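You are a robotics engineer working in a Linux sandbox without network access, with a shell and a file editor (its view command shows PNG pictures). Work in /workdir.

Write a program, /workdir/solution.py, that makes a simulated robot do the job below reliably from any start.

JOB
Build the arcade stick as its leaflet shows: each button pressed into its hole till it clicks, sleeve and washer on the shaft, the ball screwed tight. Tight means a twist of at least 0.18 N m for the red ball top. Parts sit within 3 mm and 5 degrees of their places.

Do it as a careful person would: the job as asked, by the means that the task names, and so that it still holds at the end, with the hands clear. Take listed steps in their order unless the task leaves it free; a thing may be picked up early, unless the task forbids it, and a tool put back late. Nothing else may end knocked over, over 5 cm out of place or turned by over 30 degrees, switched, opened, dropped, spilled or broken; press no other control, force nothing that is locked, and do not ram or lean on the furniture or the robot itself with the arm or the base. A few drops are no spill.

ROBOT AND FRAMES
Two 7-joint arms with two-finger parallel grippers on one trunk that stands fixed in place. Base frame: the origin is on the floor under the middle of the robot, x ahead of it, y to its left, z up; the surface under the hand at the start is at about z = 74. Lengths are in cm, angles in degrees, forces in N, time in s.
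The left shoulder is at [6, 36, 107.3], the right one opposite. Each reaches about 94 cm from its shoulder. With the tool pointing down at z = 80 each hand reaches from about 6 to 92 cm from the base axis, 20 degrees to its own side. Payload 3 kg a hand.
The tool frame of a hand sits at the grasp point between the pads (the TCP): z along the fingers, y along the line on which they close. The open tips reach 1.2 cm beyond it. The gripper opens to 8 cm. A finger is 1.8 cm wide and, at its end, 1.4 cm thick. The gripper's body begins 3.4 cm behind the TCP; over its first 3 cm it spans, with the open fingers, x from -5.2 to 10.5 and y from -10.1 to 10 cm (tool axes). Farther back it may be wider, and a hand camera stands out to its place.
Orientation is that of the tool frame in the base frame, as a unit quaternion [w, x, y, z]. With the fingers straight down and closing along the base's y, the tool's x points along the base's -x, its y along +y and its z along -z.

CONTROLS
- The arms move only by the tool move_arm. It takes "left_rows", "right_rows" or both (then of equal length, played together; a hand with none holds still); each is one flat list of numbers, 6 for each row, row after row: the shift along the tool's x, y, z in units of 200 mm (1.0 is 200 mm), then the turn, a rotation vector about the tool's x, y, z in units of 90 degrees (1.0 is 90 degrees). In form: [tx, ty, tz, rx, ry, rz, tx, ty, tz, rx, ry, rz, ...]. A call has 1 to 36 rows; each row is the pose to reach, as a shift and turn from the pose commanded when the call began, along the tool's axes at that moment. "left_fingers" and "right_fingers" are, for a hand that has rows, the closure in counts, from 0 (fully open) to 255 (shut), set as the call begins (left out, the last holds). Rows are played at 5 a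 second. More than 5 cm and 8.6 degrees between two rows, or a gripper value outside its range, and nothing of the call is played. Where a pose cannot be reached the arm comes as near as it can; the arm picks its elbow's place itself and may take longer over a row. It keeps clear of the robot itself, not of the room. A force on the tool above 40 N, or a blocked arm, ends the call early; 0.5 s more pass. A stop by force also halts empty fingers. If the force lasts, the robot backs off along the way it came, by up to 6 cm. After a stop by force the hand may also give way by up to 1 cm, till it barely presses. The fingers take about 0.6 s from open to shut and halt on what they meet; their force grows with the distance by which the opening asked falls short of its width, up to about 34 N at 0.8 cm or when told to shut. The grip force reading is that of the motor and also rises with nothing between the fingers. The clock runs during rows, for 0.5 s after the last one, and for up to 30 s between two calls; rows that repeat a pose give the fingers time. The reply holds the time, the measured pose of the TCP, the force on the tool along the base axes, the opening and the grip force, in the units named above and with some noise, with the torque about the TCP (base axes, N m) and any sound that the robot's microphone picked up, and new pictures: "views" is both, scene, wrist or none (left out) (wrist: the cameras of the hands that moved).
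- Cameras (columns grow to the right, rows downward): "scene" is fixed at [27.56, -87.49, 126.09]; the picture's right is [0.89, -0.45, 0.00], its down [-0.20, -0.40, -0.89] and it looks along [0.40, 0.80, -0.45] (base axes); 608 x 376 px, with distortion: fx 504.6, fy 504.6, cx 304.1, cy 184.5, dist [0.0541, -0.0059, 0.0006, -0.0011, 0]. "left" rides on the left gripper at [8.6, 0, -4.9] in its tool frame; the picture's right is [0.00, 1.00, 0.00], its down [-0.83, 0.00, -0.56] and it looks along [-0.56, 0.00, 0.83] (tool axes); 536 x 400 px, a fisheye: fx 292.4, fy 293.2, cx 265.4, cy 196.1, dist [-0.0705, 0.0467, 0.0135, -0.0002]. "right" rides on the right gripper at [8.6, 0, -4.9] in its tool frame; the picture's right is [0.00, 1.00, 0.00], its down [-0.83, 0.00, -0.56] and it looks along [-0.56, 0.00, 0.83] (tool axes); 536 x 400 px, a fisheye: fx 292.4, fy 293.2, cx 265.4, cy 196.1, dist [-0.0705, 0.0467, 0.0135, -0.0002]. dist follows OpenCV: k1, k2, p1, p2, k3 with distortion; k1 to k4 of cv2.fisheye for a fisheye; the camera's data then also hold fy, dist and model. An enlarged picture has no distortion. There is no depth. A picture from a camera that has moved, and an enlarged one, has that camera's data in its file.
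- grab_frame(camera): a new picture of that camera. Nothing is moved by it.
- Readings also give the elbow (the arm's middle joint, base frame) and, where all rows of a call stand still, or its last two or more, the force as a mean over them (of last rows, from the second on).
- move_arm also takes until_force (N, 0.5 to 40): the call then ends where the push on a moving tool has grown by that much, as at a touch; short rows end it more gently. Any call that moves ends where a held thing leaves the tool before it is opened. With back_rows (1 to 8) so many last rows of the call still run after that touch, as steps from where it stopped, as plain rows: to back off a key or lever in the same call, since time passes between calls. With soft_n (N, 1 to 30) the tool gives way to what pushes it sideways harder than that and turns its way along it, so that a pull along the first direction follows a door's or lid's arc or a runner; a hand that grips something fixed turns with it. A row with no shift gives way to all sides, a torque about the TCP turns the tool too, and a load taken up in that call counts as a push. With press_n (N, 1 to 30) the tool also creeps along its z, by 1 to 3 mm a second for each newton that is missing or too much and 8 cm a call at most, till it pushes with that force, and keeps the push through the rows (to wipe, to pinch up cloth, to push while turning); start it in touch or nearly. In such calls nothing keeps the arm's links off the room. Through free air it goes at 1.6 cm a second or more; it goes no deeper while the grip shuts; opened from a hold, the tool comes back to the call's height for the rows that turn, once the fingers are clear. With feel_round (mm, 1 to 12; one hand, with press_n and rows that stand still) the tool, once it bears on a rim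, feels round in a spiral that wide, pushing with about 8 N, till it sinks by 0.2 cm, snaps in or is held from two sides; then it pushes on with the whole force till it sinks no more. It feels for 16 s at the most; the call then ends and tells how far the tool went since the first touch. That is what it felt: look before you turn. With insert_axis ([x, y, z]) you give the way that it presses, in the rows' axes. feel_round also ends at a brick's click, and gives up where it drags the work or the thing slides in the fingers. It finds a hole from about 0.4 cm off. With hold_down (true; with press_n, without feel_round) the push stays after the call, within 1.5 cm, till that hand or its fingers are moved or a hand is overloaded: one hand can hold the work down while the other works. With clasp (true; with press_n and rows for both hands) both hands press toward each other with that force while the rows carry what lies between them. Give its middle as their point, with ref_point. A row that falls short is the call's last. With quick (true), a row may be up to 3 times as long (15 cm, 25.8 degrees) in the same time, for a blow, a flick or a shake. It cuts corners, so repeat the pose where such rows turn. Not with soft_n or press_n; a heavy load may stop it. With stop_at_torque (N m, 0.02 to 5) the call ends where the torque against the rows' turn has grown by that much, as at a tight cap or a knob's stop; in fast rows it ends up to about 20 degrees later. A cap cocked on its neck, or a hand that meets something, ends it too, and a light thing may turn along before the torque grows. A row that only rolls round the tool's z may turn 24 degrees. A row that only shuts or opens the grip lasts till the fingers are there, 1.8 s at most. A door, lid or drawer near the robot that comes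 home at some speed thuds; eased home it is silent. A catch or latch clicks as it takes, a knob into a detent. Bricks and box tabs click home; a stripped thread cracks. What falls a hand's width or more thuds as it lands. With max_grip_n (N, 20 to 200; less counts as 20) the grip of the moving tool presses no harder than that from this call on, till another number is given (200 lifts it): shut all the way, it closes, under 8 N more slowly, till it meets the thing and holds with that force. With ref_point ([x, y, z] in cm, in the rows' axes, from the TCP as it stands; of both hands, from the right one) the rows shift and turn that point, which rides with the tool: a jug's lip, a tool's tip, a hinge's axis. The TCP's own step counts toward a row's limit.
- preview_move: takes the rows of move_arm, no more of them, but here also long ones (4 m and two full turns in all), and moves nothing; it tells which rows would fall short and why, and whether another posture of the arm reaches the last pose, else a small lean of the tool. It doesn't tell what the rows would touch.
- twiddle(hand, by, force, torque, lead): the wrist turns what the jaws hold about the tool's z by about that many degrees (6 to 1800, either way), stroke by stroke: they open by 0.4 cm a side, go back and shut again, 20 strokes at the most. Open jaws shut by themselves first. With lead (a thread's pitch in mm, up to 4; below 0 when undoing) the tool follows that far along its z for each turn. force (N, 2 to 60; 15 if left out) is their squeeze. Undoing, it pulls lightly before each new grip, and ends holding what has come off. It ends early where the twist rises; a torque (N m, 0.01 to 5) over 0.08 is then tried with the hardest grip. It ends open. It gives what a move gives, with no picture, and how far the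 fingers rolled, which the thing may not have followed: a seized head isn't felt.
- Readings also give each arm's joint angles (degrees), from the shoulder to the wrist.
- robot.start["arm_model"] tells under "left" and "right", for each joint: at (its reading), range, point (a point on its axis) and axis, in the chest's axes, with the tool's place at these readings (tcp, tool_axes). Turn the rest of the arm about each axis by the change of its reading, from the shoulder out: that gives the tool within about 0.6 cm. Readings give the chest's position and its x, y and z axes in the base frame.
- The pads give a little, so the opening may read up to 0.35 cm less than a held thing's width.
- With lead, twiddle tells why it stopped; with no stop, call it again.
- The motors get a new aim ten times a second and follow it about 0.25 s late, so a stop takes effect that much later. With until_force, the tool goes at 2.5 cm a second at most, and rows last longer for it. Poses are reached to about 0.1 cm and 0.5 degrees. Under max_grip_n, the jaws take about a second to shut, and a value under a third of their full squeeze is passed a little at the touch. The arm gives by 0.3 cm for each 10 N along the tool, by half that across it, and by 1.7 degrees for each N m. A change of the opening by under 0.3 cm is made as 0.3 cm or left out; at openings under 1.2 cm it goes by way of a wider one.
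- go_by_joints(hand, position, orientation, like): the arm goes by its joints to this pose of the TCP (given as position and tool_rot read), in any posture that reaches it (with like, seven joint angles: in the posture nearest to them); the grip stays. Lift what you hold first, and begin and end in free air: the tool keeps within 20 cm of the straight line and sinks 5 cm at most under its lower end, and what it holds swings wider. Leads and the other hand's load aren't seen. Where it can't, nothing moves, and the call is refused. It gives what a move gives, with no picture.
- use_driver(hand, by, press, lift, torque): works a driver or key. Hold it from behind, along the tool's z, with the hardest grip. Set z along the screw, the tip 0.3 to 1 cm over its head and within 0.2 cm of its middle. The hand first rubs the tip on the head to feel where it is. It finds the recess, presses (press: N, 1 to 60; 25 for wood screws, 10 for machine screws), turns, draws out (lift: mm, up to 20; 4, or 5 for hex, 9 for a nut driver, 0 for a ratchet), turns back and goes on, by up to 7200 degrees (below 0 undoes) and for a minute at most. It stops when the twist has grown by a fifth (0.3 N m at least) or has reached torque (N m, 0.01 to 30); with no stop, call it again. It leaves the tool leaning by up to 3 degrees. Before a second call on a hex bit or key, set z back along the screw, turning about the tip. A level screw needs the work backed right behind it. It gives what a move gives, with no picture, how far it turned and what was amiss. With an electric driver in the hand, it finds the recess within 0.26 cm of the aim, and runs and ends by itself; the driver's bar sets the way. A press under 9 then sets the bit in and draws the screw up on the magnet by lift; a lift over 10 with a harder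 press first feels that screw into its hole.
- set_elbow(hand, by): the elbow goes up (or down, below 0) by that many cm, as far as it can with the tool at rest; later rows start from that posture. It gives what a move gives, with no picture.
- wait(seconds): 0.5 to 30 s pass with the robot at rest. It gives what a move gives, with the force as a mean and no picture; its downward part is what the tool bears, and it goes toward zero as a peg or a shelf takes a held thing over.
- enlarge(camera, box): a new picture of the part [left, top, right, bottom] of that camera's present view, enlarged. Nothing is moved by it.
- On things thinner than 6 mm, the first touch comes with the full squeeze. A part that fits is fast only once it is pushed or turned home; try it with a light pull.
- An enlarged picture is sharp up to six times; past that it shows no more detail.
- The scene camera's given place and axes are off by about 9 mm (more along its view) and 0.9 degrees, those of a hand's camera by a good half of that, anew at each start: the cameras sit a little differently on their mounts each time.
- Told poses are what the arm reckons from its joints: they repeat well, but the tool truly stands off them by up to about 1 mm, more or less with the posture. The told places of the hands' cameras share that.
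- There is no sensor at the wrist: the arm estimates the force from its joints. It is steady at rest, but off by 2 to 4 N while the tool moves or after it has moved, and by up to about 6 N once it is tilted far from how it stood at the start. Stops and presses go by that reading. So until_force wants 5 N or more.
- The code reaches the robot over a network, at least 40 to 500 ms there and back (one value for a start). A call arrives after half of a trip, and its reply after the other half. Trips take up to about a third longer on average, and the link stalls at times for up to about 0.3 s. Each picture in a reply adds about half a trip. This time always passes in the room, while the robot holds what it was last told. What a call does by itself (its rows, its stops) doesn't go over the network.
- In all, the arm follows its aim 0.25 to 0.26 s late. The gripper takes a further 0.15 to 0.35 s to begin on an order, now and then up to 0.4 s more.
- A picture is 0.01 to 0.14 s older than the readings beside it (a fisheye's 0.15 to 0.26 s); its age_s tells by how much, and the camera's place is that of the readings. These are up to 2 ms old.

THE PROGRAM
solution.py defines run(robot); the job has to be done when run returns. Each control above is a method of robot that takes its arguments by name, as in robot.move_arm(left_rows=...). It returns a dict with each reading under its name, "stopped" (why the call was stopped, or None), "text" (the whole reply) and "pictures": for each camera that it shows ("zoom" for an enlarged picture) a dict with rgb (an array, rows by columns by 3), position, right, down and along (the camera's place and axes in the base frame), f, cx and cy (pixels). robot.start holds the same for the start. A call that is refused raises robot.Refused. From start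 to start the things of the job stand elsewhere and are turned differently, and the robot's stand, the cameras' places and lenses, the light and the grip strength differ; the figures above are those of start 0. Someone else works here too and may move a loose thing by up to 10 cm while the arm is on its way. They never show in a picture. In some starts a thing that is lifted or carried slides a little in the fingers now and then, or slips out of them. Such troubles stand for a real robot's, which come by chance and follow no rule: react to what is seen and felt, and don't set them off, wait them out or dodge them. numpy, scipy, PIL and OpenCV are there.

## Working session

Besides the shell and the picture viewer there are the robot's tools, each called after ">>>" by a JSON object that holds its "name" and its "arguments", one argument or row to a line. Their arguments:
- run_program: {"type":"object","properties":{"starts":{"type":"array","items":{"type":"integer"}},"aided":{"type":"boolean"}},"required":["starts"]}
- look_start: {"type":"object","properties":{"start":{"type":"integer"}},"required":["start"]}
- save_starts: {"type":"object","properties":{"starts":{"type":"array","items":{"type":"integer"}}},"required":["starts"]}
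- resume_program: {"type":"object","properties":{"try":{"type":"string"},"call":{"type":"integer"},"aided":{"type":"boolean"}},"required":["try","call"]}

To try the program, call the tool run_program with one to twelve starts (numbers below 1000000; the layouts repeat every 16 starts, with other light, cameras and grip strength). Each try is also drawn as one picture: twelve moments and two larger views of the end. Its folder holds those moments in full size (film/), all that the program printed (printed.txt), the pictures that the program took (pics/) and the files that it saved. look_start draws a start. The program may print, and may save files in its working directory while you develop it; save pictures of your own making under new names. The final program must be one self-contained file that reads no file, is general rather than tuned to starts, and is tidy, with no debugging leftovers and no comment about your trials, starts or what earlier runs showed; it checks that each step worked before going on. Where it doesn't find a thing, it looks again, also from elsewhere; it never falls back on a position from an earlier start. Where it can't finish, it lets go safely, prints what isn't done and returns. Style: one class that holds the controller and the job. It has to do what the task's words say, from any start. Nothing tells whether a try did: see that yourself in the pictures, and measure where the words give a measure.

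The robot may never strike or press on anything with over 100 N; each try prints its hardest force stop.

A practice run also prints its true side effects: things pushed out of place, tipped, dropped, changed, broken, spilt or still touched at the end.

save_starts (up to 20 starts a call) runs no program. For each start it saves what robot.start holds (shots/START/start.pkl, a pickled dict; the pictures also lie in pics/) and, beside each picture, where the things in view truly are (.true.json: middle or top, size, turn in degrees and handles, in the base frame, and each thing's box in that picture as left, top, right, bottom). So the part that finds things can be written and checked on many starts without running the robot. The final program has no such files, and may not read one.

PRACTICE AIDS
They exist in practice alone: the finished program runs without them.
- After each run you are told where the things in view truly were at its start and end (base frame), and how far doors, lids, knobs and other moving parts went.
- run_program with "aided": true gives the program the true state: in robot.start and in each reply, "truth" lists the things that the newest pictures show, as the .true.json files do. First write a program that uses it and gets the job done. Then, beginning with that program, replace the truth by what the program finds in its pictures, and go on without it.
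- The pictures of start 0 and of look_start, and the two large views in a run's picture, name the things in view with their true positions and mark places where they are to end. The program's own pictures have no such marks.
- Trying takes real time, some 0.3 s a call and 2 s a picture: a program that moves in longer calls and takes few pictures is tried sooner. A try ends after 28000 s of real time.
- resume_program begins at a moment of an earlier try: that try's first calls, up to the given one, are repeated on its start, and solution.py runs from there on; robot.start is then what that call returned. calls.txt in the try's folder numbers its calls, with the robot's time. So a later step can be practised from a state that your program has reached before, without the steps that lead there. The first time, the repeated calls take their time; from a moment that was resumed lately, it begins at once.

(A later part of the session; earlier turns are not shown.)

```bash
cd /workdir && ls && cat mk.sh && wc -l src/*.py && cat src/a_head.py src/b_geom.py
```

```text
dev
mk.sh
pics
runs
shots
solution.py
src
start0
#!/bin/bash
cd /workdir
cat src/a_head.py src/b_geom.py src/c_view.py src/d_part.py src/e_ctrl.py src/f_find.py src/g_hand.py > dev/core.py
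if [ "$1" = final ]; then cat dev/core.py src/z_run.py > solution.py; else cat dev/core.py dev/log.py $@ > solution.py; fi
python3 -c "import ast;ast.parse(open('solution.py').read())"; python3 -m pyflakes solution.py 2>/dev/null; wc -l solution.py
   61 src/a_head.py
  151 src/b_geom.py
  213 src/c_view.py
  265 src/d_part.py
  328 src/e_ctrl.py
  207 src/f_find.py
  426 src/g_hand.py
    2 src/z_run.py
 1653 total
"""Builds the arcade stick in the order of its leaflet, with two arms and their hand cameras.

Lengths are in cm and angles in degrees. A pose of a tool is (x, y, z, yaw, pitch, roll): with all
three angles at zero the fingers point down and the camera is on the robot's side. The case's own
frame has its origin in the middle of the top plate, x toward the logo and y toward the shaft.
"""
from itertools import product
from types import SimpleNamespace as Record

import cv2
import numpy as np
from scipy.optimize import least_squares
from scipy.spatial.transform import Rotation

X, Y, Z = np.eye(3)
DOWN = np.diag([-1.0, 1.0, -1.0])
SIDE = {'left': 1, 'right': -1}
OTHER = {'left': 'right', 'right': 'left'}
QUARTER_TURN = np.array([0, 0, 0, 90, 0, 0])
YAWS = np.arange(-220.0, 221.0, 10.0)
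PITCHES = np.arange(-45.0, 56.0, 5.0)

# ---------------------------------------------------------------- the kit

TABLE = 74.0
BOARD = TABLE + 1.2
PLATE = BOARD + 5.0
CASE_HALF = np.array([9.5, 15.0])
BOARD_HALF = np.array([11.5, 33.0])
PEGS = [(-0.5, 20.5), (-7.5, 24.0), (-0.5, 28.0)]
PEG_SHOULDER = 1.25
SHAFT = (-1.2, 8.2)
SHAFT_HEIGHT = 3.7
CAP_HEIGHT = 0.8
GREY_PRINT = [(-7.6, -15), (9.5, -15), (9.5, 0), (6.85, 2.95), (5.7, 15), (-4.2, 15), (-6.85, 2.4)]
LEAFLET_WIDTH, LEAFLET_SLANT, LEAFLET_LEAN = 42.0, 30.3, 29.0

# In the board's frame: where to look for parts, and the x of the strip where they are set down.
SEARCH_POINTS = [(13, 8), (6, 32), (-13, 20), (-13, -18), (4, -33), (13, -12), (-16, 0), (0, 0),
                 (-14, 38), (-14, -38), (14, 42), (14, -42), (0, 52), (0, -52)]
FREE_STRIP = -21.0
BORE_HEIGHT = 1.52
THREAD_PITCH = 1.0  # mm
TIGHTENING = (0.28, 0.28, 0.28, 0.28, 0.22)  # N m, the last for fingers that slip on the ball

# Each part with its shape, its colour and its place on the plate, in the leaflet's order.
PARTS = {
    'white button': ('small', 'white', (6.8, -4.0)),
    'black button': ('small', 'black', (6.8, -8.5)),
    'red button': ('large', 'red', (0.4, -1.2)),
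    'yellow button': ('large', 'yellow', (1.8, -5.4)),
    'green button': ('large', 'green', (1.4, -9.8)),
    'blue button': ('large', 'blue', (-4.4, -0.6)),
    'orange button': ('large', 'orange', (-3.0, -4.8)),
    'purple button': ('large', 'purple', (-3.4, -9.2)),
    'sleeve': ('sleeve', 'black', SHAFT),
    'washer': ('washer', 'red', SHAFT),
    'ball': ('ball', 'red', SHAFT),
}
HOLE_RADIUS = {'small': 1.206, 'large': 1.508}

# ---------------------------------------------------------------- geometry


def unit(v):
    return v / (np.linalg.norm(v, axis=-1, keepdims=True) + 1e-12)


def dot(a, b):
    return np.sum(a * b, axis=-1, keepdims=True)


def wrap(angle):
    return (angle + 180) % 360 - 180


def angle_between(a, b):
    return np.degrees(np.arccos(np.clip(dot(unit(a), unit(b))[..., 0], -1, 1)))


def heading_of(v):
    return np.degrees(np.arctan2(v[..., 1], v[..., 0]))


def off_line(point, start, through):
    """The distance of a point from the line that runs from start through another point."""
    return np.linalg.norm(np.cross(point - start, unit(through - start)))


def turn(axis, angle):
    return Rotation.from_rotvec(np.radians(angle) * np.asarray(axis)).as_matrix()


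def combinations(*values):
    """One flat array for each argument, which together run through all their combinations."""
    return [grid.ravel() for grid in np.meshgrid(*[np.array(v, float) for v in values])]


def honeycomb(spacing):
    """The 19 innermost points of a lattice of triangles, from the middle outward."""
    points = spacing * np.stack(combinations(*[range(-2, 3)] * 2), axis=1) @ [(1, 0), (0.5, 0.866)]
    return points[np.argsort(np.linalg.norm(points, axis=1))[:19]]


def tool_axes(poses):
    return Rotation.from_euler('ZYX', poses[..., 3:], degrees=True).as_matrix() @ DOWN


def poses_with(point, in_tool, yaw, pitch, roll=0.0):
    """The poses with these angles that put a point of the tool frame on a point of the room."""
    angles = np.stack(np.broadcast_arrays(np.atleast_1d(yaw), pitch, roll), axis=-1)
    poses = np.hstack([np.zeros_like(angles, float), angles])
    in_tool = np.broadcast_to(in_tool, angles.shape)
    poses[:, :3] = point - np.einsum('nij,nj->ni', tool_axes(poses), in_tool)
    return poses


def raised(pose, by):
    return pose + np.array([0, 0, by, 0, 0, 0])


def interpolate(corners, step=4.5, swing=8.0):
    """Poses from corner to corner, the first left out, each within one row of the one before."""
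    poses = []
    for a, b in zip(corners[:-1], corners[1:]):
        yaw, pitch, roll = np.abs(b[3:] - a[3:])
        count = max(np.linalg.norm(b[:3] - a[:3]) / step, (np.hypot(yaw, pitch) + roll) / swing)
        poses += list(np.linspace(a, b, int(count) + 2)[1:])
    return np.array(poses)


def on_frame(frame, points):
    """Room coordinates of points (x, y) or (x, y, z) of a level frame (x, y, z, yaw)."""
    points = np.asarray(points, float)
    return frame[:3] + points @ turn(Z, frame[3])[:, :points.shape[-1]].T


def in_frame(frame, points):
    return (points - frame[:3]) @ turn(Z, frame[3])


def make_box(origin, axes, low, high):
    low, high = np.array(low, float), np.array(high, float)
    return Record(centre=origin + axes @ (low + high) / 2, axes=axes, half=np.abs(high - low) / 2)


def box_distance(box, points):
    beyond = np.abs((points - box.centre) @ box.axes) - box.half
    return np.linalg.norm(np.maximum(beyond, 0), axis=-1) + np.minimum(beyond.max(axis=-1), 0)


def post_distance(post, points):
    """Distance from an upright cylinder (x, y, radius, top) that has no lower end."""
    aside = np.hypot(points[..., 0] - post[0], points[..., 1] - post[1]) - post[2]
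    above = points[..., 2] - post[3]
    outside = np.hypot(np.maximum(aside, 0), np.maximum(above, 0))
    return outside + np.minimum(np.maximum(aside, above), 0)


def blocked(eye, points, boxes):
    """Tells for each point whether one of the boxes lies between it and the eye."""
    hit = np.zeros(np.broadcast_shapes(eye.shape, points.shape)[:-1], bool)
    for box in boxes:
        start = (eye - box.centre) @ box.axes
        way = (points - eye) @ box.axes + 1e-9
        a, b = (-box.half - start) / way, (box.half - start) / way
        enter, leave = np.minimum(a, b).max(axis=-1), np.maximum(a, b).min(axis=-1)
        hit |= (enter < leave) & (enter < 1) & (leave > 0)
    return hit


def hand_shape():
    """Points on the hand, in the tool frame: x, y, z, radius, and the jaw they move with."""
    rows = []
    for z, half, thick in [(1.2, 0.9, 1.4), (0.3, 0.9, 1.4), (-0.6, 0.9, 1.5), (-1.3, 1.0, 2.1),
                           (-2.0, 1.05, 2.6), (-3.0, 1.05, 2.6)]:
        for x, y, jaw in product((-half, 0, half), (0, thick / 2, thick), (-1, 1)):
            rows.append((x, y * jaw, z, 0, jaw))
    solid = [product((-1.8, -0.6, 0.6, 1.8), np.linspace(-10.1, 10.1, 19), [-3.4]),
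             product((-2.4, 2.4), np.linspace(-10.1, 10.1, 9), [-6.0]),
             product((-3.2, 3.2), np.linspace(-10.4, 10.4, 7), [-10.0]),
             product((-5.2, -4.1, -3.0), (-1.6, -0.5, 0.5, 1.6), [-4.45]),
             product([-5.2], (-1.6, 0, 1.6), [-8.0])]
    solid += [product([x], (-1.7, -0.6, 0.6, 1.7), [z])
              for x, z in [(10.1, -5.3), (8.8, -5.6), (7.4, -6.2), (11.0, -6.8), (11.6, -8.2)]]
    rows += [(*point, 0, 0) for points in solid for point in points]
    rows += [(0, 0, -13.0, 4.6, 0), (0, 0, -17.0, 4.6, 0), (0, 0, -21.0, 5.5, 0)]
    return np.array(rows, float)


HAND_SHAPE = hand_shape()


def arm_posture(shoulder, poses):
    """The wrist's centre, the way up the forearm and the hand's twist, with the elbow on top."""
    axes = tool_axes(poses)
    along = axes[..., 2]
    flange = poses[:, :3] - 20.7 * along
    forearm = inward = unit(shoulder - flange)
    for _ in range(3):
        link = unit(np.cross(along, np.cross(forearm + 0.15 * inward, along)))
        wrist = flange + 8.8 * link
        span = np.linalg.norm(shoulder - wrist, axis=-1, keepdims=True)
        line = (shoulder - wrist) / span
        rise = np.arccos(np.clip((39.3 ** 2 + span ** 2 - 32.7 ** 2) / (78.6 * span), -1, 1))
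        rise += np.radians(12.1)
        forearm = line * np.cos(rise) + unit(Z - dot(Z, line) * line) * np.sin(rise)
    twist = np.degrees(np.arctan2(dot(link, axes[..., 1]), dot(link, axes[..., 0])))[:, 0]
    level = poses[:, 3] - heading_of(poses[:, :3] - shoulder)
    return wrist, forearm, level + wrap(twist - level)
```

```bash
cd /workdir && cat src/e_ctrl.py
```

```text
# ---------------------------------------------------------------- the controller and the job


class Builder:
    """Drives the robot and builds the stick. A step that fails raises RuntimeError."""

    def __init__(self, robot):
        self.robot = robot
        self.now = robot.start
        self.snapped = False
        self.active = 'right'
        self.tight = False
        self.laid_ball = None
        self.troubles = RuntimeError, robot.Refused
        self.shoulder, self.cameras, self.camera_error, self.white = {}, {}, {}, {}
        for hand in SIDE:
            joints = robot.start['arm_model'][hand]
            self.shoulder[hand] = np.add(robot.start['chest position'], joints['point'][0])
            view, pose = make_view(robot.start['pictures'][hand]), self.pose(hand)
            axes = tool_axes(pose)
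            view.eye, view.axes = (view.eye - pose[:3]) @ axes, axes.T @ view.axes
            self.cameras[hand] = view
            self.camera_error[hand] = np.zeros(6)
        self.case = self.board = self.leaflet = None
        self.loose = {}       # by name, the parts that were seen: kind, centre and axis
        self.last_seen = {}   # by name, where to look first for a part that is missing
        self.fitted = []      # names of the parts that are in place
        self.held = None      # the part in the fingers, with its centre and axis in the tool frame
        self.awkward = []     # (hand, pose) that the arm turned out not to reach

    # ------------------------------------------------------------ moving

    def pose(self, hand):
        """The measured pose, with the yaw unwrapped by the last joint."""
        position = np.array(self.now[hand + '_position'], float)
        axes = Rotation.from_quat(np.roll(self.now[hand + '_tool_rot'], -1)).as_matrix()
        angles = Rotation.from_matrix(axes @ DOWN).as_euler('ZYX', degrees=True)
        about = heading_of(position - self.shoulder[hand]) \
            + SIDE[hand] * self.now[hand + '_joint angles'][6]
        angles[0] = about + wrap(angles[0] - about)
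        return np.append(position, angles)

    def width(self, hand):
        return self.now[hand + '_width']

    def note(self, reply):
        self.now = reply
        self.snapped |= 'snap' in reply['text']
        return reply

    @staticmethod
    def rows(origin, poses):
        axes = tool_axes(origin)
        turns = Rotation.from_matrix(axes.T @ tool_axes(poses)).as_rotvec(degrees=True)
        for before, after in zip(turns, turns[1:]):
            if np.linalg.norm(after - before) > 180:
                after -= 360 * unit(after)
        return np.hstack([(poses[:, :3] - origin[:3]) @ axes / 20, turns / 90]).ravel().tolist()

    def play(self, hand, poses, opening=None, **options):
        """Moves through the poses and rests on the last. Tells whether nothing stopped the move."""
        if opening is not None:
            options[hand + '_fingers'] = int(round(255 * (1 - np.clip(opening, 0, 8) / 8)))
        origin = self.pose(hand)
        poses = np.vstack([poses, poses[-1], poses[-1]])
        for first in range(0, len(poses), 36):
            batch = poses[first:first + 36]
            options[hand + '_rows'] = self.rows(origin, batch)
            if self.note(self.robot.move_arm(**options))['stopped']:
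                return False
            origin = batch[-1]
        return True

    def glide(self, hand, goal, step=4.5, **options):
        return self.play(hand, interpolate([self.pose(hand), goal], step), **options)

    def lower(self, hand, goal, force, step=0.4):
        """Goes gently to a pose below, and tells by how much a touch kept the hand above it."""
        self.glide(hand, goal, step, until_force=force)
        return self.pose(hand)[2] - goal[2]

    def rise(self, hand, by):
        self.glide(hand, raised(self.pose(hand), by), 1.5)

    def set_fingers(self, hand, opening):
        self.play(hand, np.tile(self.pose(hand), (2, 1)), opening)

    def slack(self, hand, poses):
        """How far, in cm or the like, the poses are inside what the arm can do."""
        wrist, _, twist = arm_posture(self.shoulder[hand], poses)
        span = np.linalg.norm(wrist - self.shoulder[hand], axis=1)
        twist = twist * SIDE[hand]
        return np.min([71.75 - span, (span - 33) / 2, (wrist[:, 0] - 22) / 2, (105 - twist) / 10,
                       (twist + 195) / 10, SIDE[hand] * poses[:, 1] + 24], axis=0)

    def in_reach(self, hand, poses):
        picked = poses[::-1][::len(poses) // 36 + 1][::-1]
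        rows = {hand + '_rows': self.rows(self.pose(hand), picked)}
        return 'every row is in reach' in self.robot.preview_move(**rows)['text']

    # ------------------------------------------------------------ keeping clear

    def boxes(self):
        """The case, the leaflet, the board and the table, as far as they are known."""
        boxes = []
        if self.case is not None:
            boxes.append(make_box(self.case[:3], turn(Z, self.case[3]),
                                  (*-CASE_HALF, -20), (*CASE_HALF, 0)))
            axes = turn(Z, self.leaflet.frame[3]) @ turn(Y, LEAFLET_LEAN)
            half = self.leaflet.width / 2
            boxes.append(make_box(self.leaflet.frame[:3], axes,
                                  (0, -half, -1), (20, half, LEAFLET_SLANT)))
            boxes.append(make_box(self.board[:3], turn(Z, self.board[3]),
                                  (*-BOARD_HALF, -20), (*BOARD_HALF, 0)))
        return boxes + [make_box(TABLE * Z, np.eye(3), (0, -200, -50), (200, 200, 0))]

    def posts(self):
        """What stands on the plate, as (x, y, radius, top) in the room."""
        posts = [(SHAFT, 0.7, SHAFT_HEIGHT)]
        for name in self.fitted:
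            kind, _, place = PARTS[name]
            posts += [(place, radius, top) for radius, top in SHAPES[kind].mounted]
        return [(*on_frame(self.case, place)[:2], radius, self.case[2] + top)
                for place, radius, top in posts]

    def gaps(self, hand, poses, opening, spare=None):
        """The least distance from the hand to each obstacle, for each pose.

        spare is a thing that the hand is meant to touch: a loose one, or the one that it holds.
        """
        shape = HAND_SHAPE
        if self.held and self.held.hand == hand and spare is not self.held:
            shape = np.vstack([shape, [*self.held.centre, 2.0, 0]])
        opening = np.broadcast_to(opening, len(poses))
        local = shape[:, :3] + opening[:, None, None] / 2 * shape[:, 4:] * Y
        wrist, forearm, _ = arm_posture(self.shoulder[hand], poses)
        points = np.concatenate([poses[:, None, :3] + local @ tool_axes(poses).transpose(0, 2, 1),
                                 wrist[:, None], (wrist + 9 * forearm)[:, None]], axis=1)
        radii = np.append(shape[:, 3], (6.5, 6.5))
        posts = [standing_room(thing) for thing in self.loose.values() if thing is not spare]
        if self.case is not None:
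            posts += self.posts() + [(*on_frame(self.board, peg)[:2], 0.7, BOARD + 1.8) for peg in PEGS]
        posts = [post for post in posts
                 if np.hypot(*(poses[:, :2] - post[:2]).T).min() < 24 and poses[:, 2].min() < post[3] + 12]
        distances = [box_distance(box, points) for box in self.boxes()]
        distances += [post_distance(post, points) for post in posts]
        return np.stack([(distance - radii).min(axis=1) for distance in distances], axis=1)

    def choose(self, hand, poses, cost, opening, least=0.02, spare=None):
        """The index and full cost of the best pose that is in reach and clear; the cost may be inf."""
        slack = self.slack(hand, poses)
        cost = cost + 4 * np.exp(-np.maximum(slack, 0) / 0.8) \
            + np.abs(poses[:, 3] - self.pose(hand)[3]) / 250
        cost[slack < 0] = np.inf
        for who, pose in self.awkward:
            if who == hand:
                cost[np.all(np.abs(poses - pose) < (0.3, 0.3, 5, 12, 3, 20), axis=1)] = np.inf
                cost[np.all(np.abs(poses - pose)[:, [0, 1, 3, 4]] < (5, 5, 22, 7), axis=1)] += 25
        opening = np.broadcast_to(opening, len(poses))
        order = np.argsort(cost)
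        best, lowest = 0, np.inf
        for first in range(0, len(order), 100):
            batch = order[first:first + 100]
            if cost[batch[0]] >= lowest:
                break
            gaps = self.gaps(hand, poses[batch], opening[batch], spare)
            crowding = 6 * np.exp(-np.maximum(gaps - least, 0) / 0.3).sum(axis=1)
            full = np.where(gaps.min(axis=1) < least, np.inf, cost[batch] + crowding)
            if full.min() < lowest:
                best, lowest = batch[full.argmin()], full.min()
        return best, lowest

    def routes(self, hand, goal, opening):
        """Ways to the goal, the best first: straight up, across with room to spare, straight down."""
        start, found = self.pose(hand), []
        for height in (TABLE, 83, 85.5, 88, 91, 95, 100):
            if height == TABLE and np.linalg.norm(goal[:2] - start[:2]) > 6:
                continue
            a, b = (raised(pose, max(height - pose[2], 0)) for pose in (start, goal))
            easy = (a + b) / 2
            outward = easy[:2] - self.shoulder[hand][:2]
            easy[:2] = self.shoulder[hand][:2] + 63 * unit(outward)
            for via in ([], [np.append(a[:3], b[3:])], [np.append(b[:3], a[3:])], [easy],
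                        [np.append(easy[:3], a[3:]), np.append(easy[:3], b[3:])]):
                across = np.vstack([a, interpolate([a, *via, b], 1.5, 8)])
                floor = min(self.slack(hand, np.array([a, b])).min(), 0.3) - 0.05
                room = self.gaps(hand, across, opening).min()
                if room > 0.4 and floor > -0.3 and self.slack(hand, across).min() > floor:
                    corners = [start, a, a, *via, b, b, goal]
                    found.append((len(interpolate(corners)) + 40 * max(1.6 - room, 0), corners))
                    break
        return [corners for _, corners in sorted(found, key=lambda route: route[0])]

    def travel(self, hand, goal, opening=None, above=0):
        """Takes the hand through free air to so far above the goal. Tells whether it is in reach."""
        widest = max(self.width(hand), opening or 0)
        for corners in self.routes(hand, raised(goal, above), widest)[:3]:
            poses = interpolate(corners)
            if not self.in_reach(hand, np.vstack([poses, goal])):
                continue
            if not self.play(hand, poses, opening):
                raise RuntimeError('the move was stopped: %s' % self.now['stopped'])
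            error = np.abs(self.pose(hand) - poses[-1])
            if error[:3].max() < 0.6 and error[3:].max() < 4:
                return True
            break
        self.awkward.append((hand, goal))
        return False

    def go_to_best(self, hand, poses, cost, opening=None):
        """Travels to the best of these poses in free air."""
        for _ in range(5):
            index, lowest = self.choose(hand, poses, cost, max(self.width(hand), opening or 0), 1.5)
            if lowest == np.inf:
                break
            if self.travel(hand, poses[index], opening):
                return
        raise RuntimeError('the %s hand finds no way there' % hand)

    def park(self, hand):
        position = self.shoulder[hand] + (42, 14 * SIDE[hand], -10)
        if np.linalg.norm(self.pose(hand)[:3] - position) > 2:
            self.go_to_best(hand, poses_with(position, 0, YAWS, 0), np.abs(YAWS) / 500)

    def use(self, hand):
        """Makes room for this hand by sending the other one aside."""
        self.park(OTHER[hand])
        self.active = hand

    # ------------------------------------------------------------ looking

    def finger_screens(self, hand):
        """The fingers as boxes, closely fitted, for looking at what they hold."""
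        pose, jaw = self.pose(hand), self.width(hand) / 2
        return [make_box(pose[:3], tool_axes(pose), (-1, side * (jaw + 0.02), -4), (1, side * (jaw + 3), 1.3))
                for side in (-1, 1)]

    def screens(self, hand, held=False):
        """The boxes that may hide something from this hand's camera."""
        pose, jaw = self.pose(hand), self.width(hand) / 2
        boxes = [((-2.6, -10.5, -12), (2.6, 10.5, -3.2))]
        for side in (-1, 1):
            boxes += [((-1.1, side * (jaw - 0.1), -1), (1.1, side * (jaw + 1.8), 1.4)),
                      ((-1.3, side * (jaw - 0.1), -4), (1.3, side * (jaw + 3.0), -0.4))]
        boxes = [make_box(pose[:3], tool_axes(pose), *corners) for corners in boxes]
        if self.case is not None:
            case, leaflet = self.boxes()[:2]
            case.centre, case.half = case.centre - 0.7 * Z, case.half + 0.4
            boxes += [case, leaflet]
        if self.held and self.held.hand == hand and held:
            boxes.append(make_box(pose[:3], tool_axes(pose), self.held.centre - 1.7, self.held.centre + 1.7))
        return boxes

    def view_of(self, hand, picture):
        view = corrected(make_view(picture), self.camera_error[hand])
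        view.image *= 160 / self.white.get(hand, 160)
        view.screens = self.screens(hand)
        return view

    def wide(self, hand):
        return self.view_of(hand, self.robot.grab_frame(camera=hand)['pictures'][hand])

    def close_up(self, hand, point, radius):
        """An enlarged view of what lies within the radius about the point."""
        camera, pose = self.cameras[hand], self.pose(hand)
        local = (point - pose[:3]) @ tool_axes(pose)
        size = np.array(camera.image.shape[1::-1])
        half = min(1.15 * camera.focal[0] * radius / np.linalg.norm(local - camera.eye), 150)
        middle = np.clip(project(camera, local), half, size - 1 - half)
        box = np.round(np.append(middle - half, middle + half)).astype(int).tolist()
        return self.view_of(hand, self.robot.enlarge(camera=hand, box=box)['pictures']['zoom'])

    def viewpoints(self, hand, point, distance, pitches=(-30, -15, 0, 15, 25, 35)):
        """Poses from which the camera sees the point from that distance, and the camera's places."""
        yaw, pitch, aim = combinations(YAWS[::2], pitches, (20, 34, 46))
        rays = np.stack([-np.sin(np.radians(aim)), 0 * aim, np.cos(np.radians(aim))], axis=1)
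        poses = poses_with(point, self.cameras[hand].eye + distance * rays, yaw, pitch)
        return poses, poses[:, :3] + tool_axes(poses) @ self.cameras[hand].eye, np.abs(aim - 34) / 25

    def look_at(self, hand, point, distance, elevation, bearing=None, opening=None):
        """Brings the camera to where it sees the point freely, from about that direction."""
        self.use(hand)
        poses, eyes, cost = self.viewpoints(hand, point, distance)
        cost = cost + ((90 - angle_between(eyes - point, Z) - elevation) / 12) ** 2
        if bearing is not None:
            cost += (wrap(heading_of(eyes - point) - bearing) / 25) ** 2
        around = point + np.hstack([ring((0, 0), 1.7, 8), np.zeros((8, 1))])
        cost += 12 * blocked(eyes[:, None], around, self.boxes()[:2]).mean(axis=1)
        self.go_to_best(hand, poses, cost, opening)

    def place_case(self, frame):
        """Takes the case's frame as found at the outset. The board lies squarely under the case."""
        self.case = np.array([frame[0], frame[1], PLATE, wrap(frame[3])])
        self.board = self.case - (0, 0, PLATE - BOARD, 0)
        self.leaflet = Record(frame=np.array([frame[0] + 14.5, frame[1], TABLE, 0]), width=50.0)

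    def find_case(self):
        views = [self.view_of(hand, self.robot.start['pictures'][hand]) for hand in SIDE]
        for hand, x, y in [('right', 58, -10), ('left', 58, 12), ('right', 70, -25), ('left', 70, 25),
                           (None, 0, 0)]:
            score, frame = max(map(search_case, views), key=lambda found: found[0])
            if score > 0.55:
                return self.place_case(frame)
            if hand:
                self.use(hand)
                self.travel(hand, np.array([x, y, 106.0, 0, 0, 0]), 8)
                views = [self.wide(hand)]
        raise RuntimeError('the case is not to be seen')

    def calibrate(self, hand):
        """Finds how the camera sits on its hand and how it shows grey, from views of the plate."""
        views = []
        for bearing, elevation in [(260, 75), (180, 42), (80, 65), (130, 50), (220, 60)]:
            self.look_at(hand, on_frame(self.case, (0, -1)), 19, elevation, -bearing * SIDE[hand], 8)
            views.append(self.wide(hand))
            if len(views) >= 4:
                frame, error, agree = fit_case(views, self.case, (1.5, 0.8, 0.4, 0.2, 0.12), (), True)
                if agree > 0.6:
                    break
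        else:
            raise RuntimeError('the %s camera does not agree with the plate' % hand)
        self.place_case(frame)
        self.camera_error[hand] = error
        views = [corrected(view, error) for view in views]
        spots = on_frame(self.case, [list(product((-6, -1.5, 4.5), (-13, -7.3, -2.8, 2.8)))])
        greys = [colours_at(view, spots)[visible(view, spots)] for view in views]
        self.white[hand] = np.median(np.vstack(greys), axis=0)
```

```bash
cd /workdir && cat src/g_hand.py src/z_run.py
```

```text
    # ------------------------------------------------------------ planning

    def mount_poses(self, name, centre, pitch, roll=0.0):
        """Poses that set a part in its place, given its middle in the tool frame, and their costs."""
        heights = np.array(SHAPES[PARTS[name][0]].let_go)
        yaw, height = combinations(YAWS, heights)
        points = on_frame(self.case, PARTS[name][2]) + height[:, None] * Z
        cost = 4 * (height - heights[0]) / (np.ptp(heights) + 0.2) + (pitch / 22) ** 2
        return poses_with(points, centre, yaw, pitch, roll), cost

    def cost_of_mounting(self, hand, thing):
        """For each of PITCHES, the cost of setting the part in its place with a usual grip."""
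        shape, costs = SHAPES[thing.kind], []
        for pitch in PITCHES:
            axis = tool_axes(np.array([0, 0, 0, 0, pitch, 0])).T @ Z
            poses, cost = self.mount_poses(thing.name, 0.5 * Z - shape.grip * axis, pitch)
            fits = abs(pitch) <= shape.lean
            costs.append(self.choose(hand, poses, cost, 2 * shape.radius + 0.6, spare=thing)[1] if fits else np.inf)
        return np.minimum(costs, 99)

    def grasps(self, thing):
        """The ways to take a part: pose, opening, cost, and the pitch at which it would be upright."""
        shape, axis = SHAPES[thing.kind], thing.axis
        slant = np.hypot(*axis[:2])
        yaws = YAWS if slant < 0.12 else heading_of(axis) + np.arange(-360, 361, 90)
        yaw, pitch, across, depth, room, end = combinations(
            yaws[np.abs(yaws) < 225], PITCHES, shape.across, shape.depths, (0.7, 1.3),
            (1, -1) if thing.kind == 'sleeve' and slant > 0.7 else (1,))
        ahead = np.stack([np.cos(np.radians(yaw)), np.sin(np.radians(yaw))], axis=1) @ axis[:2]
        upright = wrap(pitch - np.degrees(np.arctan2(end * ahead, end * axis[2])))
        by_ends = (slant >= 0.12) & (np.abs(ahead) < 0.5 * slant)
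        station = np.where(by_ends, 0, end * (-0.6 if axis[2] < -0.5 else shape.grip))
        in_tool = np.stack([across, 0 * across, depth], axis=1)
        poses = poses_with(thing.centre + station[:, None] * axis, in_tool, yaw, pitch)
        cost = 1.5 * np.abs(across) + 1.2 * (1.3 - room) + (pitch / 40) ** 2
        cost += 5 * (depth - shape.depths[0]) ** 2 + 25 * np.maximum(depth - 1.3, 0)
        if thing.kind in HOLE_RADIUS and axis[2] < -0.5:
            flange = in_tool + (shape.grip + 0.6) * axis @ tool_axes(poses)
            cost[(np.abs(flange[:, 0]) < 1.2) & (flange[:, 2] < 1.5)] = np.inf
        if slant < 0.95 or thing.kind == 'ball':
            cost[by_ends] = np.inf
        size = 2 * np.where(by_ends, height_over_floor(thing.kind, slant) + 0.1, shape.radius)
        return Record(poses=poses, opening=size + room, cost=cost, upright=np.where(by_ends, 999, upright),
                      size=size, axes=end[:, None] * axis)

    def plan_grasp(self, thing, hands):
        """The best grasp, with what has to follow it: setting the part in place, or down for a new grip."""
        ways, best = self.grasps(thing), Record(cost=np.inf)
        left_over = np.abs(ways.upright - np.clip(ways.upright, -28, 48))
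        set_down = np.interp(left_over, (0, 15, 30, 95, 115, 180, 181), (14, 16, 30, 33, 45, 50, 40))
        for hand in hands:
            mount = np.pad(self.cost_of_mounting(hand, thing), 1, constant_values=99)
            mount = mount[np.searchsorted(np.append(PITCHES - 2.5, PITCHES[-1] + 2.5), ways.upright)]
            cost = ways.cost + np.minimum(mount, set_down) + (hand != self.active)
            index, lowest = self.choose(hand, ways.poses, cost, ways.opening, spare=thing)
            if lowest < best.cost:
                best = Record(hand=hand, cost=lowest, pose=ways.poses[index], opening=ways.opening[index],
                              size=ways.size[index], axis=ways.axes[index])
        if best.cost == np.inf:
            raise RuntimeError('there is no room to take it')
        return best

    def plan_mount(self):
        """The best pose that sets the held part in its place, or None."""
        held = self.held
        x, y, z = DOWN @ held.axis
        pitch, roll = np.degrees(np.arctan2(-x, np.hypot(y, z))), np.degrees(np.arctan2(y, z))
        if abs(pitch) > SHAPES[held.kind].lean + 4 or abs(roll) > 20 or not held.sure:
            return None
        if held.kind == 'ball':
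            if np.hypot(pitch, roll) > 5:
                return None
            pitch = roll = 0
        poses, cost = self.mount_poses(held.name, held.centre, pitch, roll)
        cost += 0.5 * (np.abs(poses[:, 3] - self.pose(held.hand)[3]) > 5)
        if held.kind == 'ball':
            cost += 20 * (self.slack(held.hand, poses - 1.2 * QUARTER_TURN) < 0)
        index, lowest = self.choose(held.hand, poses, cost, self.width(held.hand) + 0.8, spare=held)
        return poses[index] if lowest < np.inf else None

    def plan_set_down(self):
        """The best pose that sets the held part on the free table, as nearly upright as can be."""
        held = self.held
        y, yaw, pitch = combinations(np.arange(-24, 25, 4), YAWS[::2] + 10, PITCHES)
        spots = on_frame(self.board, np.stack([0 * y + FREE_STRIP, y], axis=1))
        poses = poses_with(spots, held.centre, yaw, pitch)
        axes = tool_axes(poses) @ held.axis
        poses[:, 2] += TABLE - self.board[2] + height_over_floor(held.kind, axes[:, 2])
        cost = angle_between(axes, Z) / 4 + ((pitch - 10) / 30) ** 2 + 3 * np.abs(axes[:, 0]) + np.abs(spots[:, 1]) / 12
        for thing in self.loose.values():
            cost += 20 * np.exp(-(np.linalg.norm(spots - thing.centre, axis=1) / 6) ** 2)
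        index, lowest = self.choose(held.hand, poses, cost, self.width(held.hand) + 1.2, spare=held)
        if lowest == np.inf:
            raise RuntimeError('there is no room to set it down')
        return poses[index]

    def plan_press(self, hand, thing):
        """The best pose with the shut fingers on the cap of a seated button, and its cost."""
        yaw, pitch = combinations(YAWS, np.arange(-25, 31, 5))
        edge = -0.9 * np.clip(pitch / 15, -1, 1)
        poses = poses_with(on_frame(self.case, (*PARTS[thing.name][2], CAP_HEIGHT)),
                           np.stack([edge, 0 * edge, 1.2 + 0 * edge], axis=1), yaw, pitch)
        index, lowest = self.choose(hand, raised(poses, -0.4), (pitch / 12) ** 2, 0, spare=thing)
        return poses[index], lowest

    def hand_for_seat(self, thing):
        return min(SIDE, key=lambda hand: self.plan_press(hand, thing)[1] + 3 * (hand != self.active))

    # ------------------------------------------------------------ handling

    def approach(self, hand, plan, above, opening=None):
        """Travels to above the pose that plan() gives, and plans anew where the arm can't get there."""
        self.use(hand)
        for _ in range(5):
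            pose = plan()
            if pose is None or self.travel(hand, pose, opening, above):
                return pose
        raise RuntimeError('the %s hand finds no way there' % hand)

    def take_hold(self, hand, thing, axis):
        """Counts a loose part as held, centred between the fingers, and lifts it."""
        pose = self.pose(hand)
        axes = tool_axes(pose)
        self.held = Record(name=thing.name, kind=thing.kind, hand=hand, sure=True, width=self.width(hand),
                           centre=(thing.centre - pose[:3]) @ axes * (1, 0, 1), axis=axis @ axes)
        del self.loose[thing.name]
        self.rise(hand, 3)
        self.check_grip()

    def pick(self, hand, thing):
        for _ in range(5):
            grasp = self.plan_grasp(thing, [hand])
            if self.travel(hand, grasp.pose, grasp.opening, 3.2):
                break
        else:
            raise RuntimeError('the %s hand finds no way to it' % hand)
        if self.has_moved(hand, thing):
            raise RuntimeError('it has been moved')
        if self.lower(hand, grasp.pose, 8) > 0.3:
            raise RuntimeError('the fingers met something on their way down')
        if thing.kind == 'washer' and grasp.pose[2] - thing.centre[2] > 1.2:
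            self.lower(hand, raised(grasp.pose, -0.55), 5, 0.15)
        self.set_fingers(hand, 0)
        if not 0.6 * grasp.size < self.width(hand) < grasp.size + 0.3:
            self.set_fingers(hand, grasp.opening)
            raise RuntimeError('the fingers missed it')
        self.take_hold(hand, thing, grasp.axis)

    def pick_ball(self, hand, ball):
        """Takes the ball. Where its bore doesn't show, it goes by how far the ball has rolled."""
        laid, self.laid_ball = self.laid_ball, None
        rolled = None
        if laid and np.linalg.norm(ball.centre - laid.centre) < 2.5:
            way = np.cross(Z, ball.centre - laid.centre) / SHAPES['ball'].radius
            rolled = Rotation.from_rotvec(way).apply(laid.axis)
        if rolled is None or angle_between(rolled, Z) > 65:
            ball = self.look_for_bore(hand, ball)
        reckoned = ball.bore is None and rolled is not None and angle_between(rolled, Z) > 20
        if reckoned:
            ball.axis = rolled
        self.pick(hand, ball)
        self.held.sure = not reckoned

    def check_grip(self):
        """Notices when the part has left the fingers."""
        if self.held and self.width(self.held.hand) < 0.5 * self.held.width:
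            self.last_seen[self.held.name] = self.below(self.pose(self.held.hand)[:3])
            self.held = None
            raise RuntimeError('it slipped out of the fingers')

    def below(self, point):
        return np.append(point[:2], self.floors(point)[0] + 1.3)

    def look_at_held(self):
        """Measures how the part sits in the fingers."""
        self.check_grip()
        held = self.held
        pose = self.pose(held.hand)
        axes = tool_axes(pose)
        centre = pose[:3] + axes @ held.centre
        view = self.close_up(held.hand, centre, 3.2)
        view.screens = self.finger_screens(held.hand)
        patch = make_patch(view, centre)
        steady = Record(centre=centre, axis=axes @ held.axis, frame=axes, plane=axes[:, 0], doubt=0,
                        leeway=np.array([0.2, 0.15, 0.5, 0.3, 0.3, 0.3]))
        turned = [Record(centre=centre, axis=axes @ turn(Y, angle) @ held.axis, frame=axes, plane=axes[:, 0],
                         leeway=np.array([0.5, 0.15, 0.5, 3, 15, 3]), doubt=4 + abs(angle) / 10)
                  for angle in (0, -15, 15, -30, 30, -50, 50) if held.kind != 'ball']
        fit = max((best_fit(view, patch, held.kind, guesses, 1.2) for guesses in ([steady], turned)),
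                  key=lambda fit: fit.score)
        held.sure &= fit.share > 0.4
        if held.sure:
            held.centre, held.axis = (fit.centre - pose[:3]) @ axes, fit.axis @ axes

    def release(self):
        """Counts the held part as a loose one again, and returns it."""
        held, self.held = self.held, None
        pose = self.pose(held.hand)
        axes = tool_axes(pose)
        thing = Record(name=held.name, kind=held.kind, centre=pose[:3] + axes @ held.centre,
                       axis=axes @ held.axis)
        self.loose[held.name], self.last_seen[held.name] = thing, thing.centre
        return thing

    def draw_off(self, hand, room):
        self.set_fingers(hand, self.width(hand) + room)
        self.rise(hand, 3.5)

    def set_down(self):
        hand = self.held.hand
        self.approach(hand, self.plan_set_down, 2)
        self.look_at_held()
        pose = self.approach(hand, self.plan_set_down, 1)
        self.lower(hand, raised(pose, -0.05 if self.held.sure else -0.6), 6)
        self.check_grip()
        sure, thing = self.held.sure, self.release()
        self.draw_off(hand, 1.2)
        if thing.kind == 'ball':
            self.laid_ball = thing if sure else None
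        else:
            lying = SHAPES[thing.kind].lying
            tilt = lying[0] if lying and angle_between(thing.axis, Z) > 30 else 0
            thing.axis = turn(Z, heading_of(thing.axis)) @ turn(Y, tilt) @ Z

    def rim_height(self, pose):
        """The height of the tool at which the held part is level with its hole or the shaft's tip."""
        held = self.held
        rim = self.case[2] + (0 if held.kind in HOLE_RADIUS else SHAFT_HEIGHT)
        return rim + SHAPES[held.kind].half - (tool_axes(pose) @ held.centre)[2]

    def line_up(self):
        """Holds the part just over its place and measures it there. Gives the pose that sets it in."""
        pose = self.plan_mount()
        if pose is None:
            return None
        if not self.travel(self.held.hand, pose, None, self.rim_height(pose) + 1 - pose[2]):
            raise RuntimeError('the arm does not reach its place')
        self.look_at_held()
        return self.plan_mount()

    def touch(self, pose, offset):
        """Lowers the held part toward the pose, shifted by the offset. Tells how far it sank in."""
        hand, here = self.held.hand, self.pose(self.held.hand)
        pose = pose + np.append(offset, np.zeros(4))
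        rim = self.rim_height(pose)
        over = [raised(corner, rim + 0.6 - corner[2]) for corner in (here, pose)]
        self.play(hand, interpolate([here, *over], 0.8))
        self.lower(hand, pose, *SHAPES[self.held.kind].push)
        self.check_grip()
        return rim - self.pose(hand)[2]

    def catch_thread(self):
        """Gives the held ball a quarter turn under a light push. Tells whether it then resists a pull."""
        hand = self.held.hand
        start = self.pose(hand)
        self.play(hand, interpolate([start, start - QUARTER_TURN]), press_n=4)
        self.glide(hand, raised(self.pose(hand), 0.9), 0.1, until_force=9)
        self.check_grip()
        return self.pose(hand)[2] < start[2] + 0.25

    def find_thread(self, pose):
        """Touches the shaft with the ball, spot after spot, till it sinks from its flat into its bore."""
        flat = self.touch(pose, (0.45, 0))
        for offset in honeycomb(0.17):
            depth = self.touch(pose, offset)
            flat = min(flat, depth)
            if depth > flat + SHAPES['ball'].taken and self.catch_thread():
                return True
        return False

    def mount(self):
        """Sets the held part into its hole or on the shaft. Tells whether the grip allows that."""
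        held = self.held
        if self.approach(held.hand, self.plan_mount, 9) is None:
            return False
        self.check_grip()
        for bearing in (180, 90, 270, None):
            if self.track_case(held.hand):
                break
            if bearing is None:
                raise RuntimeError('the plate is not to be seen')
            self.look_at(held.hand, self.case[:3], 26, 65, bearing)
        for offset in honeycomb(0.22)[:1 if held.kind == 'ball' else 7]:
            pose = self.line_up()
            if pose is None:
                return False
            if held.kind == 'ball':
                held.sure = self.find_thread(pose)
                if held.sure:
                    return True
            elif self.touch(pose, offset) > SHAPES[held.kind].taken:
                return True
            self.rise(held.hand, 1.5)
        raise RuntimeError('it does not go in')

    def press(self, hand, thing):
        """Presses a button that sits in its hole till it clicks."""
        pose = self.approach(hand, lambda: self.plan_press(hand, thing)[0], 1.6, 0)
        for depth in (0.85, 1.25):
            if not self.snapped:
                self.lower(hand, raised(pose, -depth), 30)
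        self.rise(hand, 4)
        if not self.snapped:
            raise RuntimeError('it does not click')

    def twiddle(self, hand, by, torques):
        """Turns the ball on its thread, once for each torque, till it stops. Tells why it did."""
        for torque in torques:
            self.note(self.robot.twiddle(hand=hand, by=by, force=20, torque=torque,
                                         lead=np.sign(by) * THREAD_PITCH))
            if self.now['stopped']:
                break
        return self.now['stopped'] or ''

    def screw(self, hand):
        """Turns the ball, which sits on the shaft between the fingers, till it is tight."""
        self.tight = 'rose to the torque' in self.twiddle(hand, 1080, TIGHTENING)
        self.set_fingers(hand, 5)
        self.rise(hand, 4)

    def mend_ball(self, hand, ball):
        """Screws a loose ball on further, and takes off again one that is tight before it is down."""
        poses = poses_with(ball.centre, 0.5 * Z, YAWS, 0)
        pose = self.approach(hand, lambda: poses[self.choose(hand, poses, 0 * YAWS, 5, spare=ball)[0]], 3.2, 5)
        if self.lower(hand, pose, 8) > 0.3:
            raise RuntimeError('the fingers met something on their way down')
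        if not self.tight:
            return self.screw(hand)
        self.tight = False
        if 'still held' in self.twiddle(hand, -1080, [0.6] * 5):
            self.set_fingers(hand, 0)
            ball.centre = ball.centre + (self.pose(hand) - pose)[:3]
            self.take_hold(hand, ball, Z)

    # ------------------------------------------------------------ the job

    def advance(self, name):
        """Takes the next step with this part. Tells whether the part is then in place for good."""
        if not self.held:
            hand, thing = self.inspect(name)
            if self.in_place(thing):
                return self.secure(hand, thing)
            if name == 'ball':
                self.pick_ball(hand, thing)
            else:
                self.pick(hand, thing)
        if name == 'ball' and not self.held.sure:
            self.show_bore()
        self.snapped = self.tight = False
        if not self.mount():
            self.set_down()
            return False
        hand = self.held.hand
        thing = self.release()
        thing.centre, thing.axis = self.seat(name), Z
        if name == 'ball':
            self.screw(hand)
        else:
            self.draw_off(hand, 0.8)
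        return False

    def secure(self, hand, thing):
        """Sends a part home that sits in its place. Tells whether it is home."""
        if thing.kind in HOLE_RADIUS:
            self.press(hand, thing)
        elif thing.kind == 'ball' and not (self.tight and thing.centre[2] < self.seat('ball')[2] + 0.35):
            self.mend_ball(hand, thing)
            return False
        return True

    def fit(self, name):
        """Works on a part till it is in place. Where a step fails, it starts again from what is there."""
        self.snapped, troubles = False, 0
        for _ in range(24):
            try:
                if self.advance(name):
                    self.loose.pop(name, None)
                    return self.fitted.append(name)
            except self.troubles as trouble:
                print('%s: %s' % (name, trouble))
                self.back_off()
                troubles += 1
                if troubles == 8:
                    break
        raise RuntimeError('the %s could not be fitted' % name)

    def back_off(self):
        if self.pose(self.active)[2] < PLATE + 10:
            self.rise(self.active, 4)
        try:
            self.check_grip()
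        except RuntimeError as trouble:
            print(trouble)

    def prepare(self):
        """Finds the case, sets up both cameras, and finds the leaflet and the parts."""
        self.find_case()
        views = []
        for hand in ('right', 'left'):
            self.calibrate(hand)
            self.look_at(hand, on_frame(self.board, (13, 8 * SIDE[hand])), 27, 78)
            views.append(self.wide(hand))
        self.measure_leaflet(views)
        self.search(list(PARTS))

    def withdraw(self):
        """Sets down what is still in the fingers, and takes the hands clear of the work."""
        for _ in range(3):
            try:
                if self.held:
                    self.set_down()
                return self.park(self.active)
            except self.troubles as trouble:
                print('Withdrawing: %s.' % trouble)
                self.back_off()

    def build(self):
        try:
            self.prepare()
            for name in PARTS:
                self.fit(name)
        except self.troubles as trouble:
            print('Stopped: %s.' % trouble)
        self.withdraw()
        missing = [name for name in PARTS if name not in self.fitted]
        print('Not done: %s.' % ', '.join(missing) if missing else 'The arcade stick is built.')
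def run(robot):
    Builder(robot).build()
```

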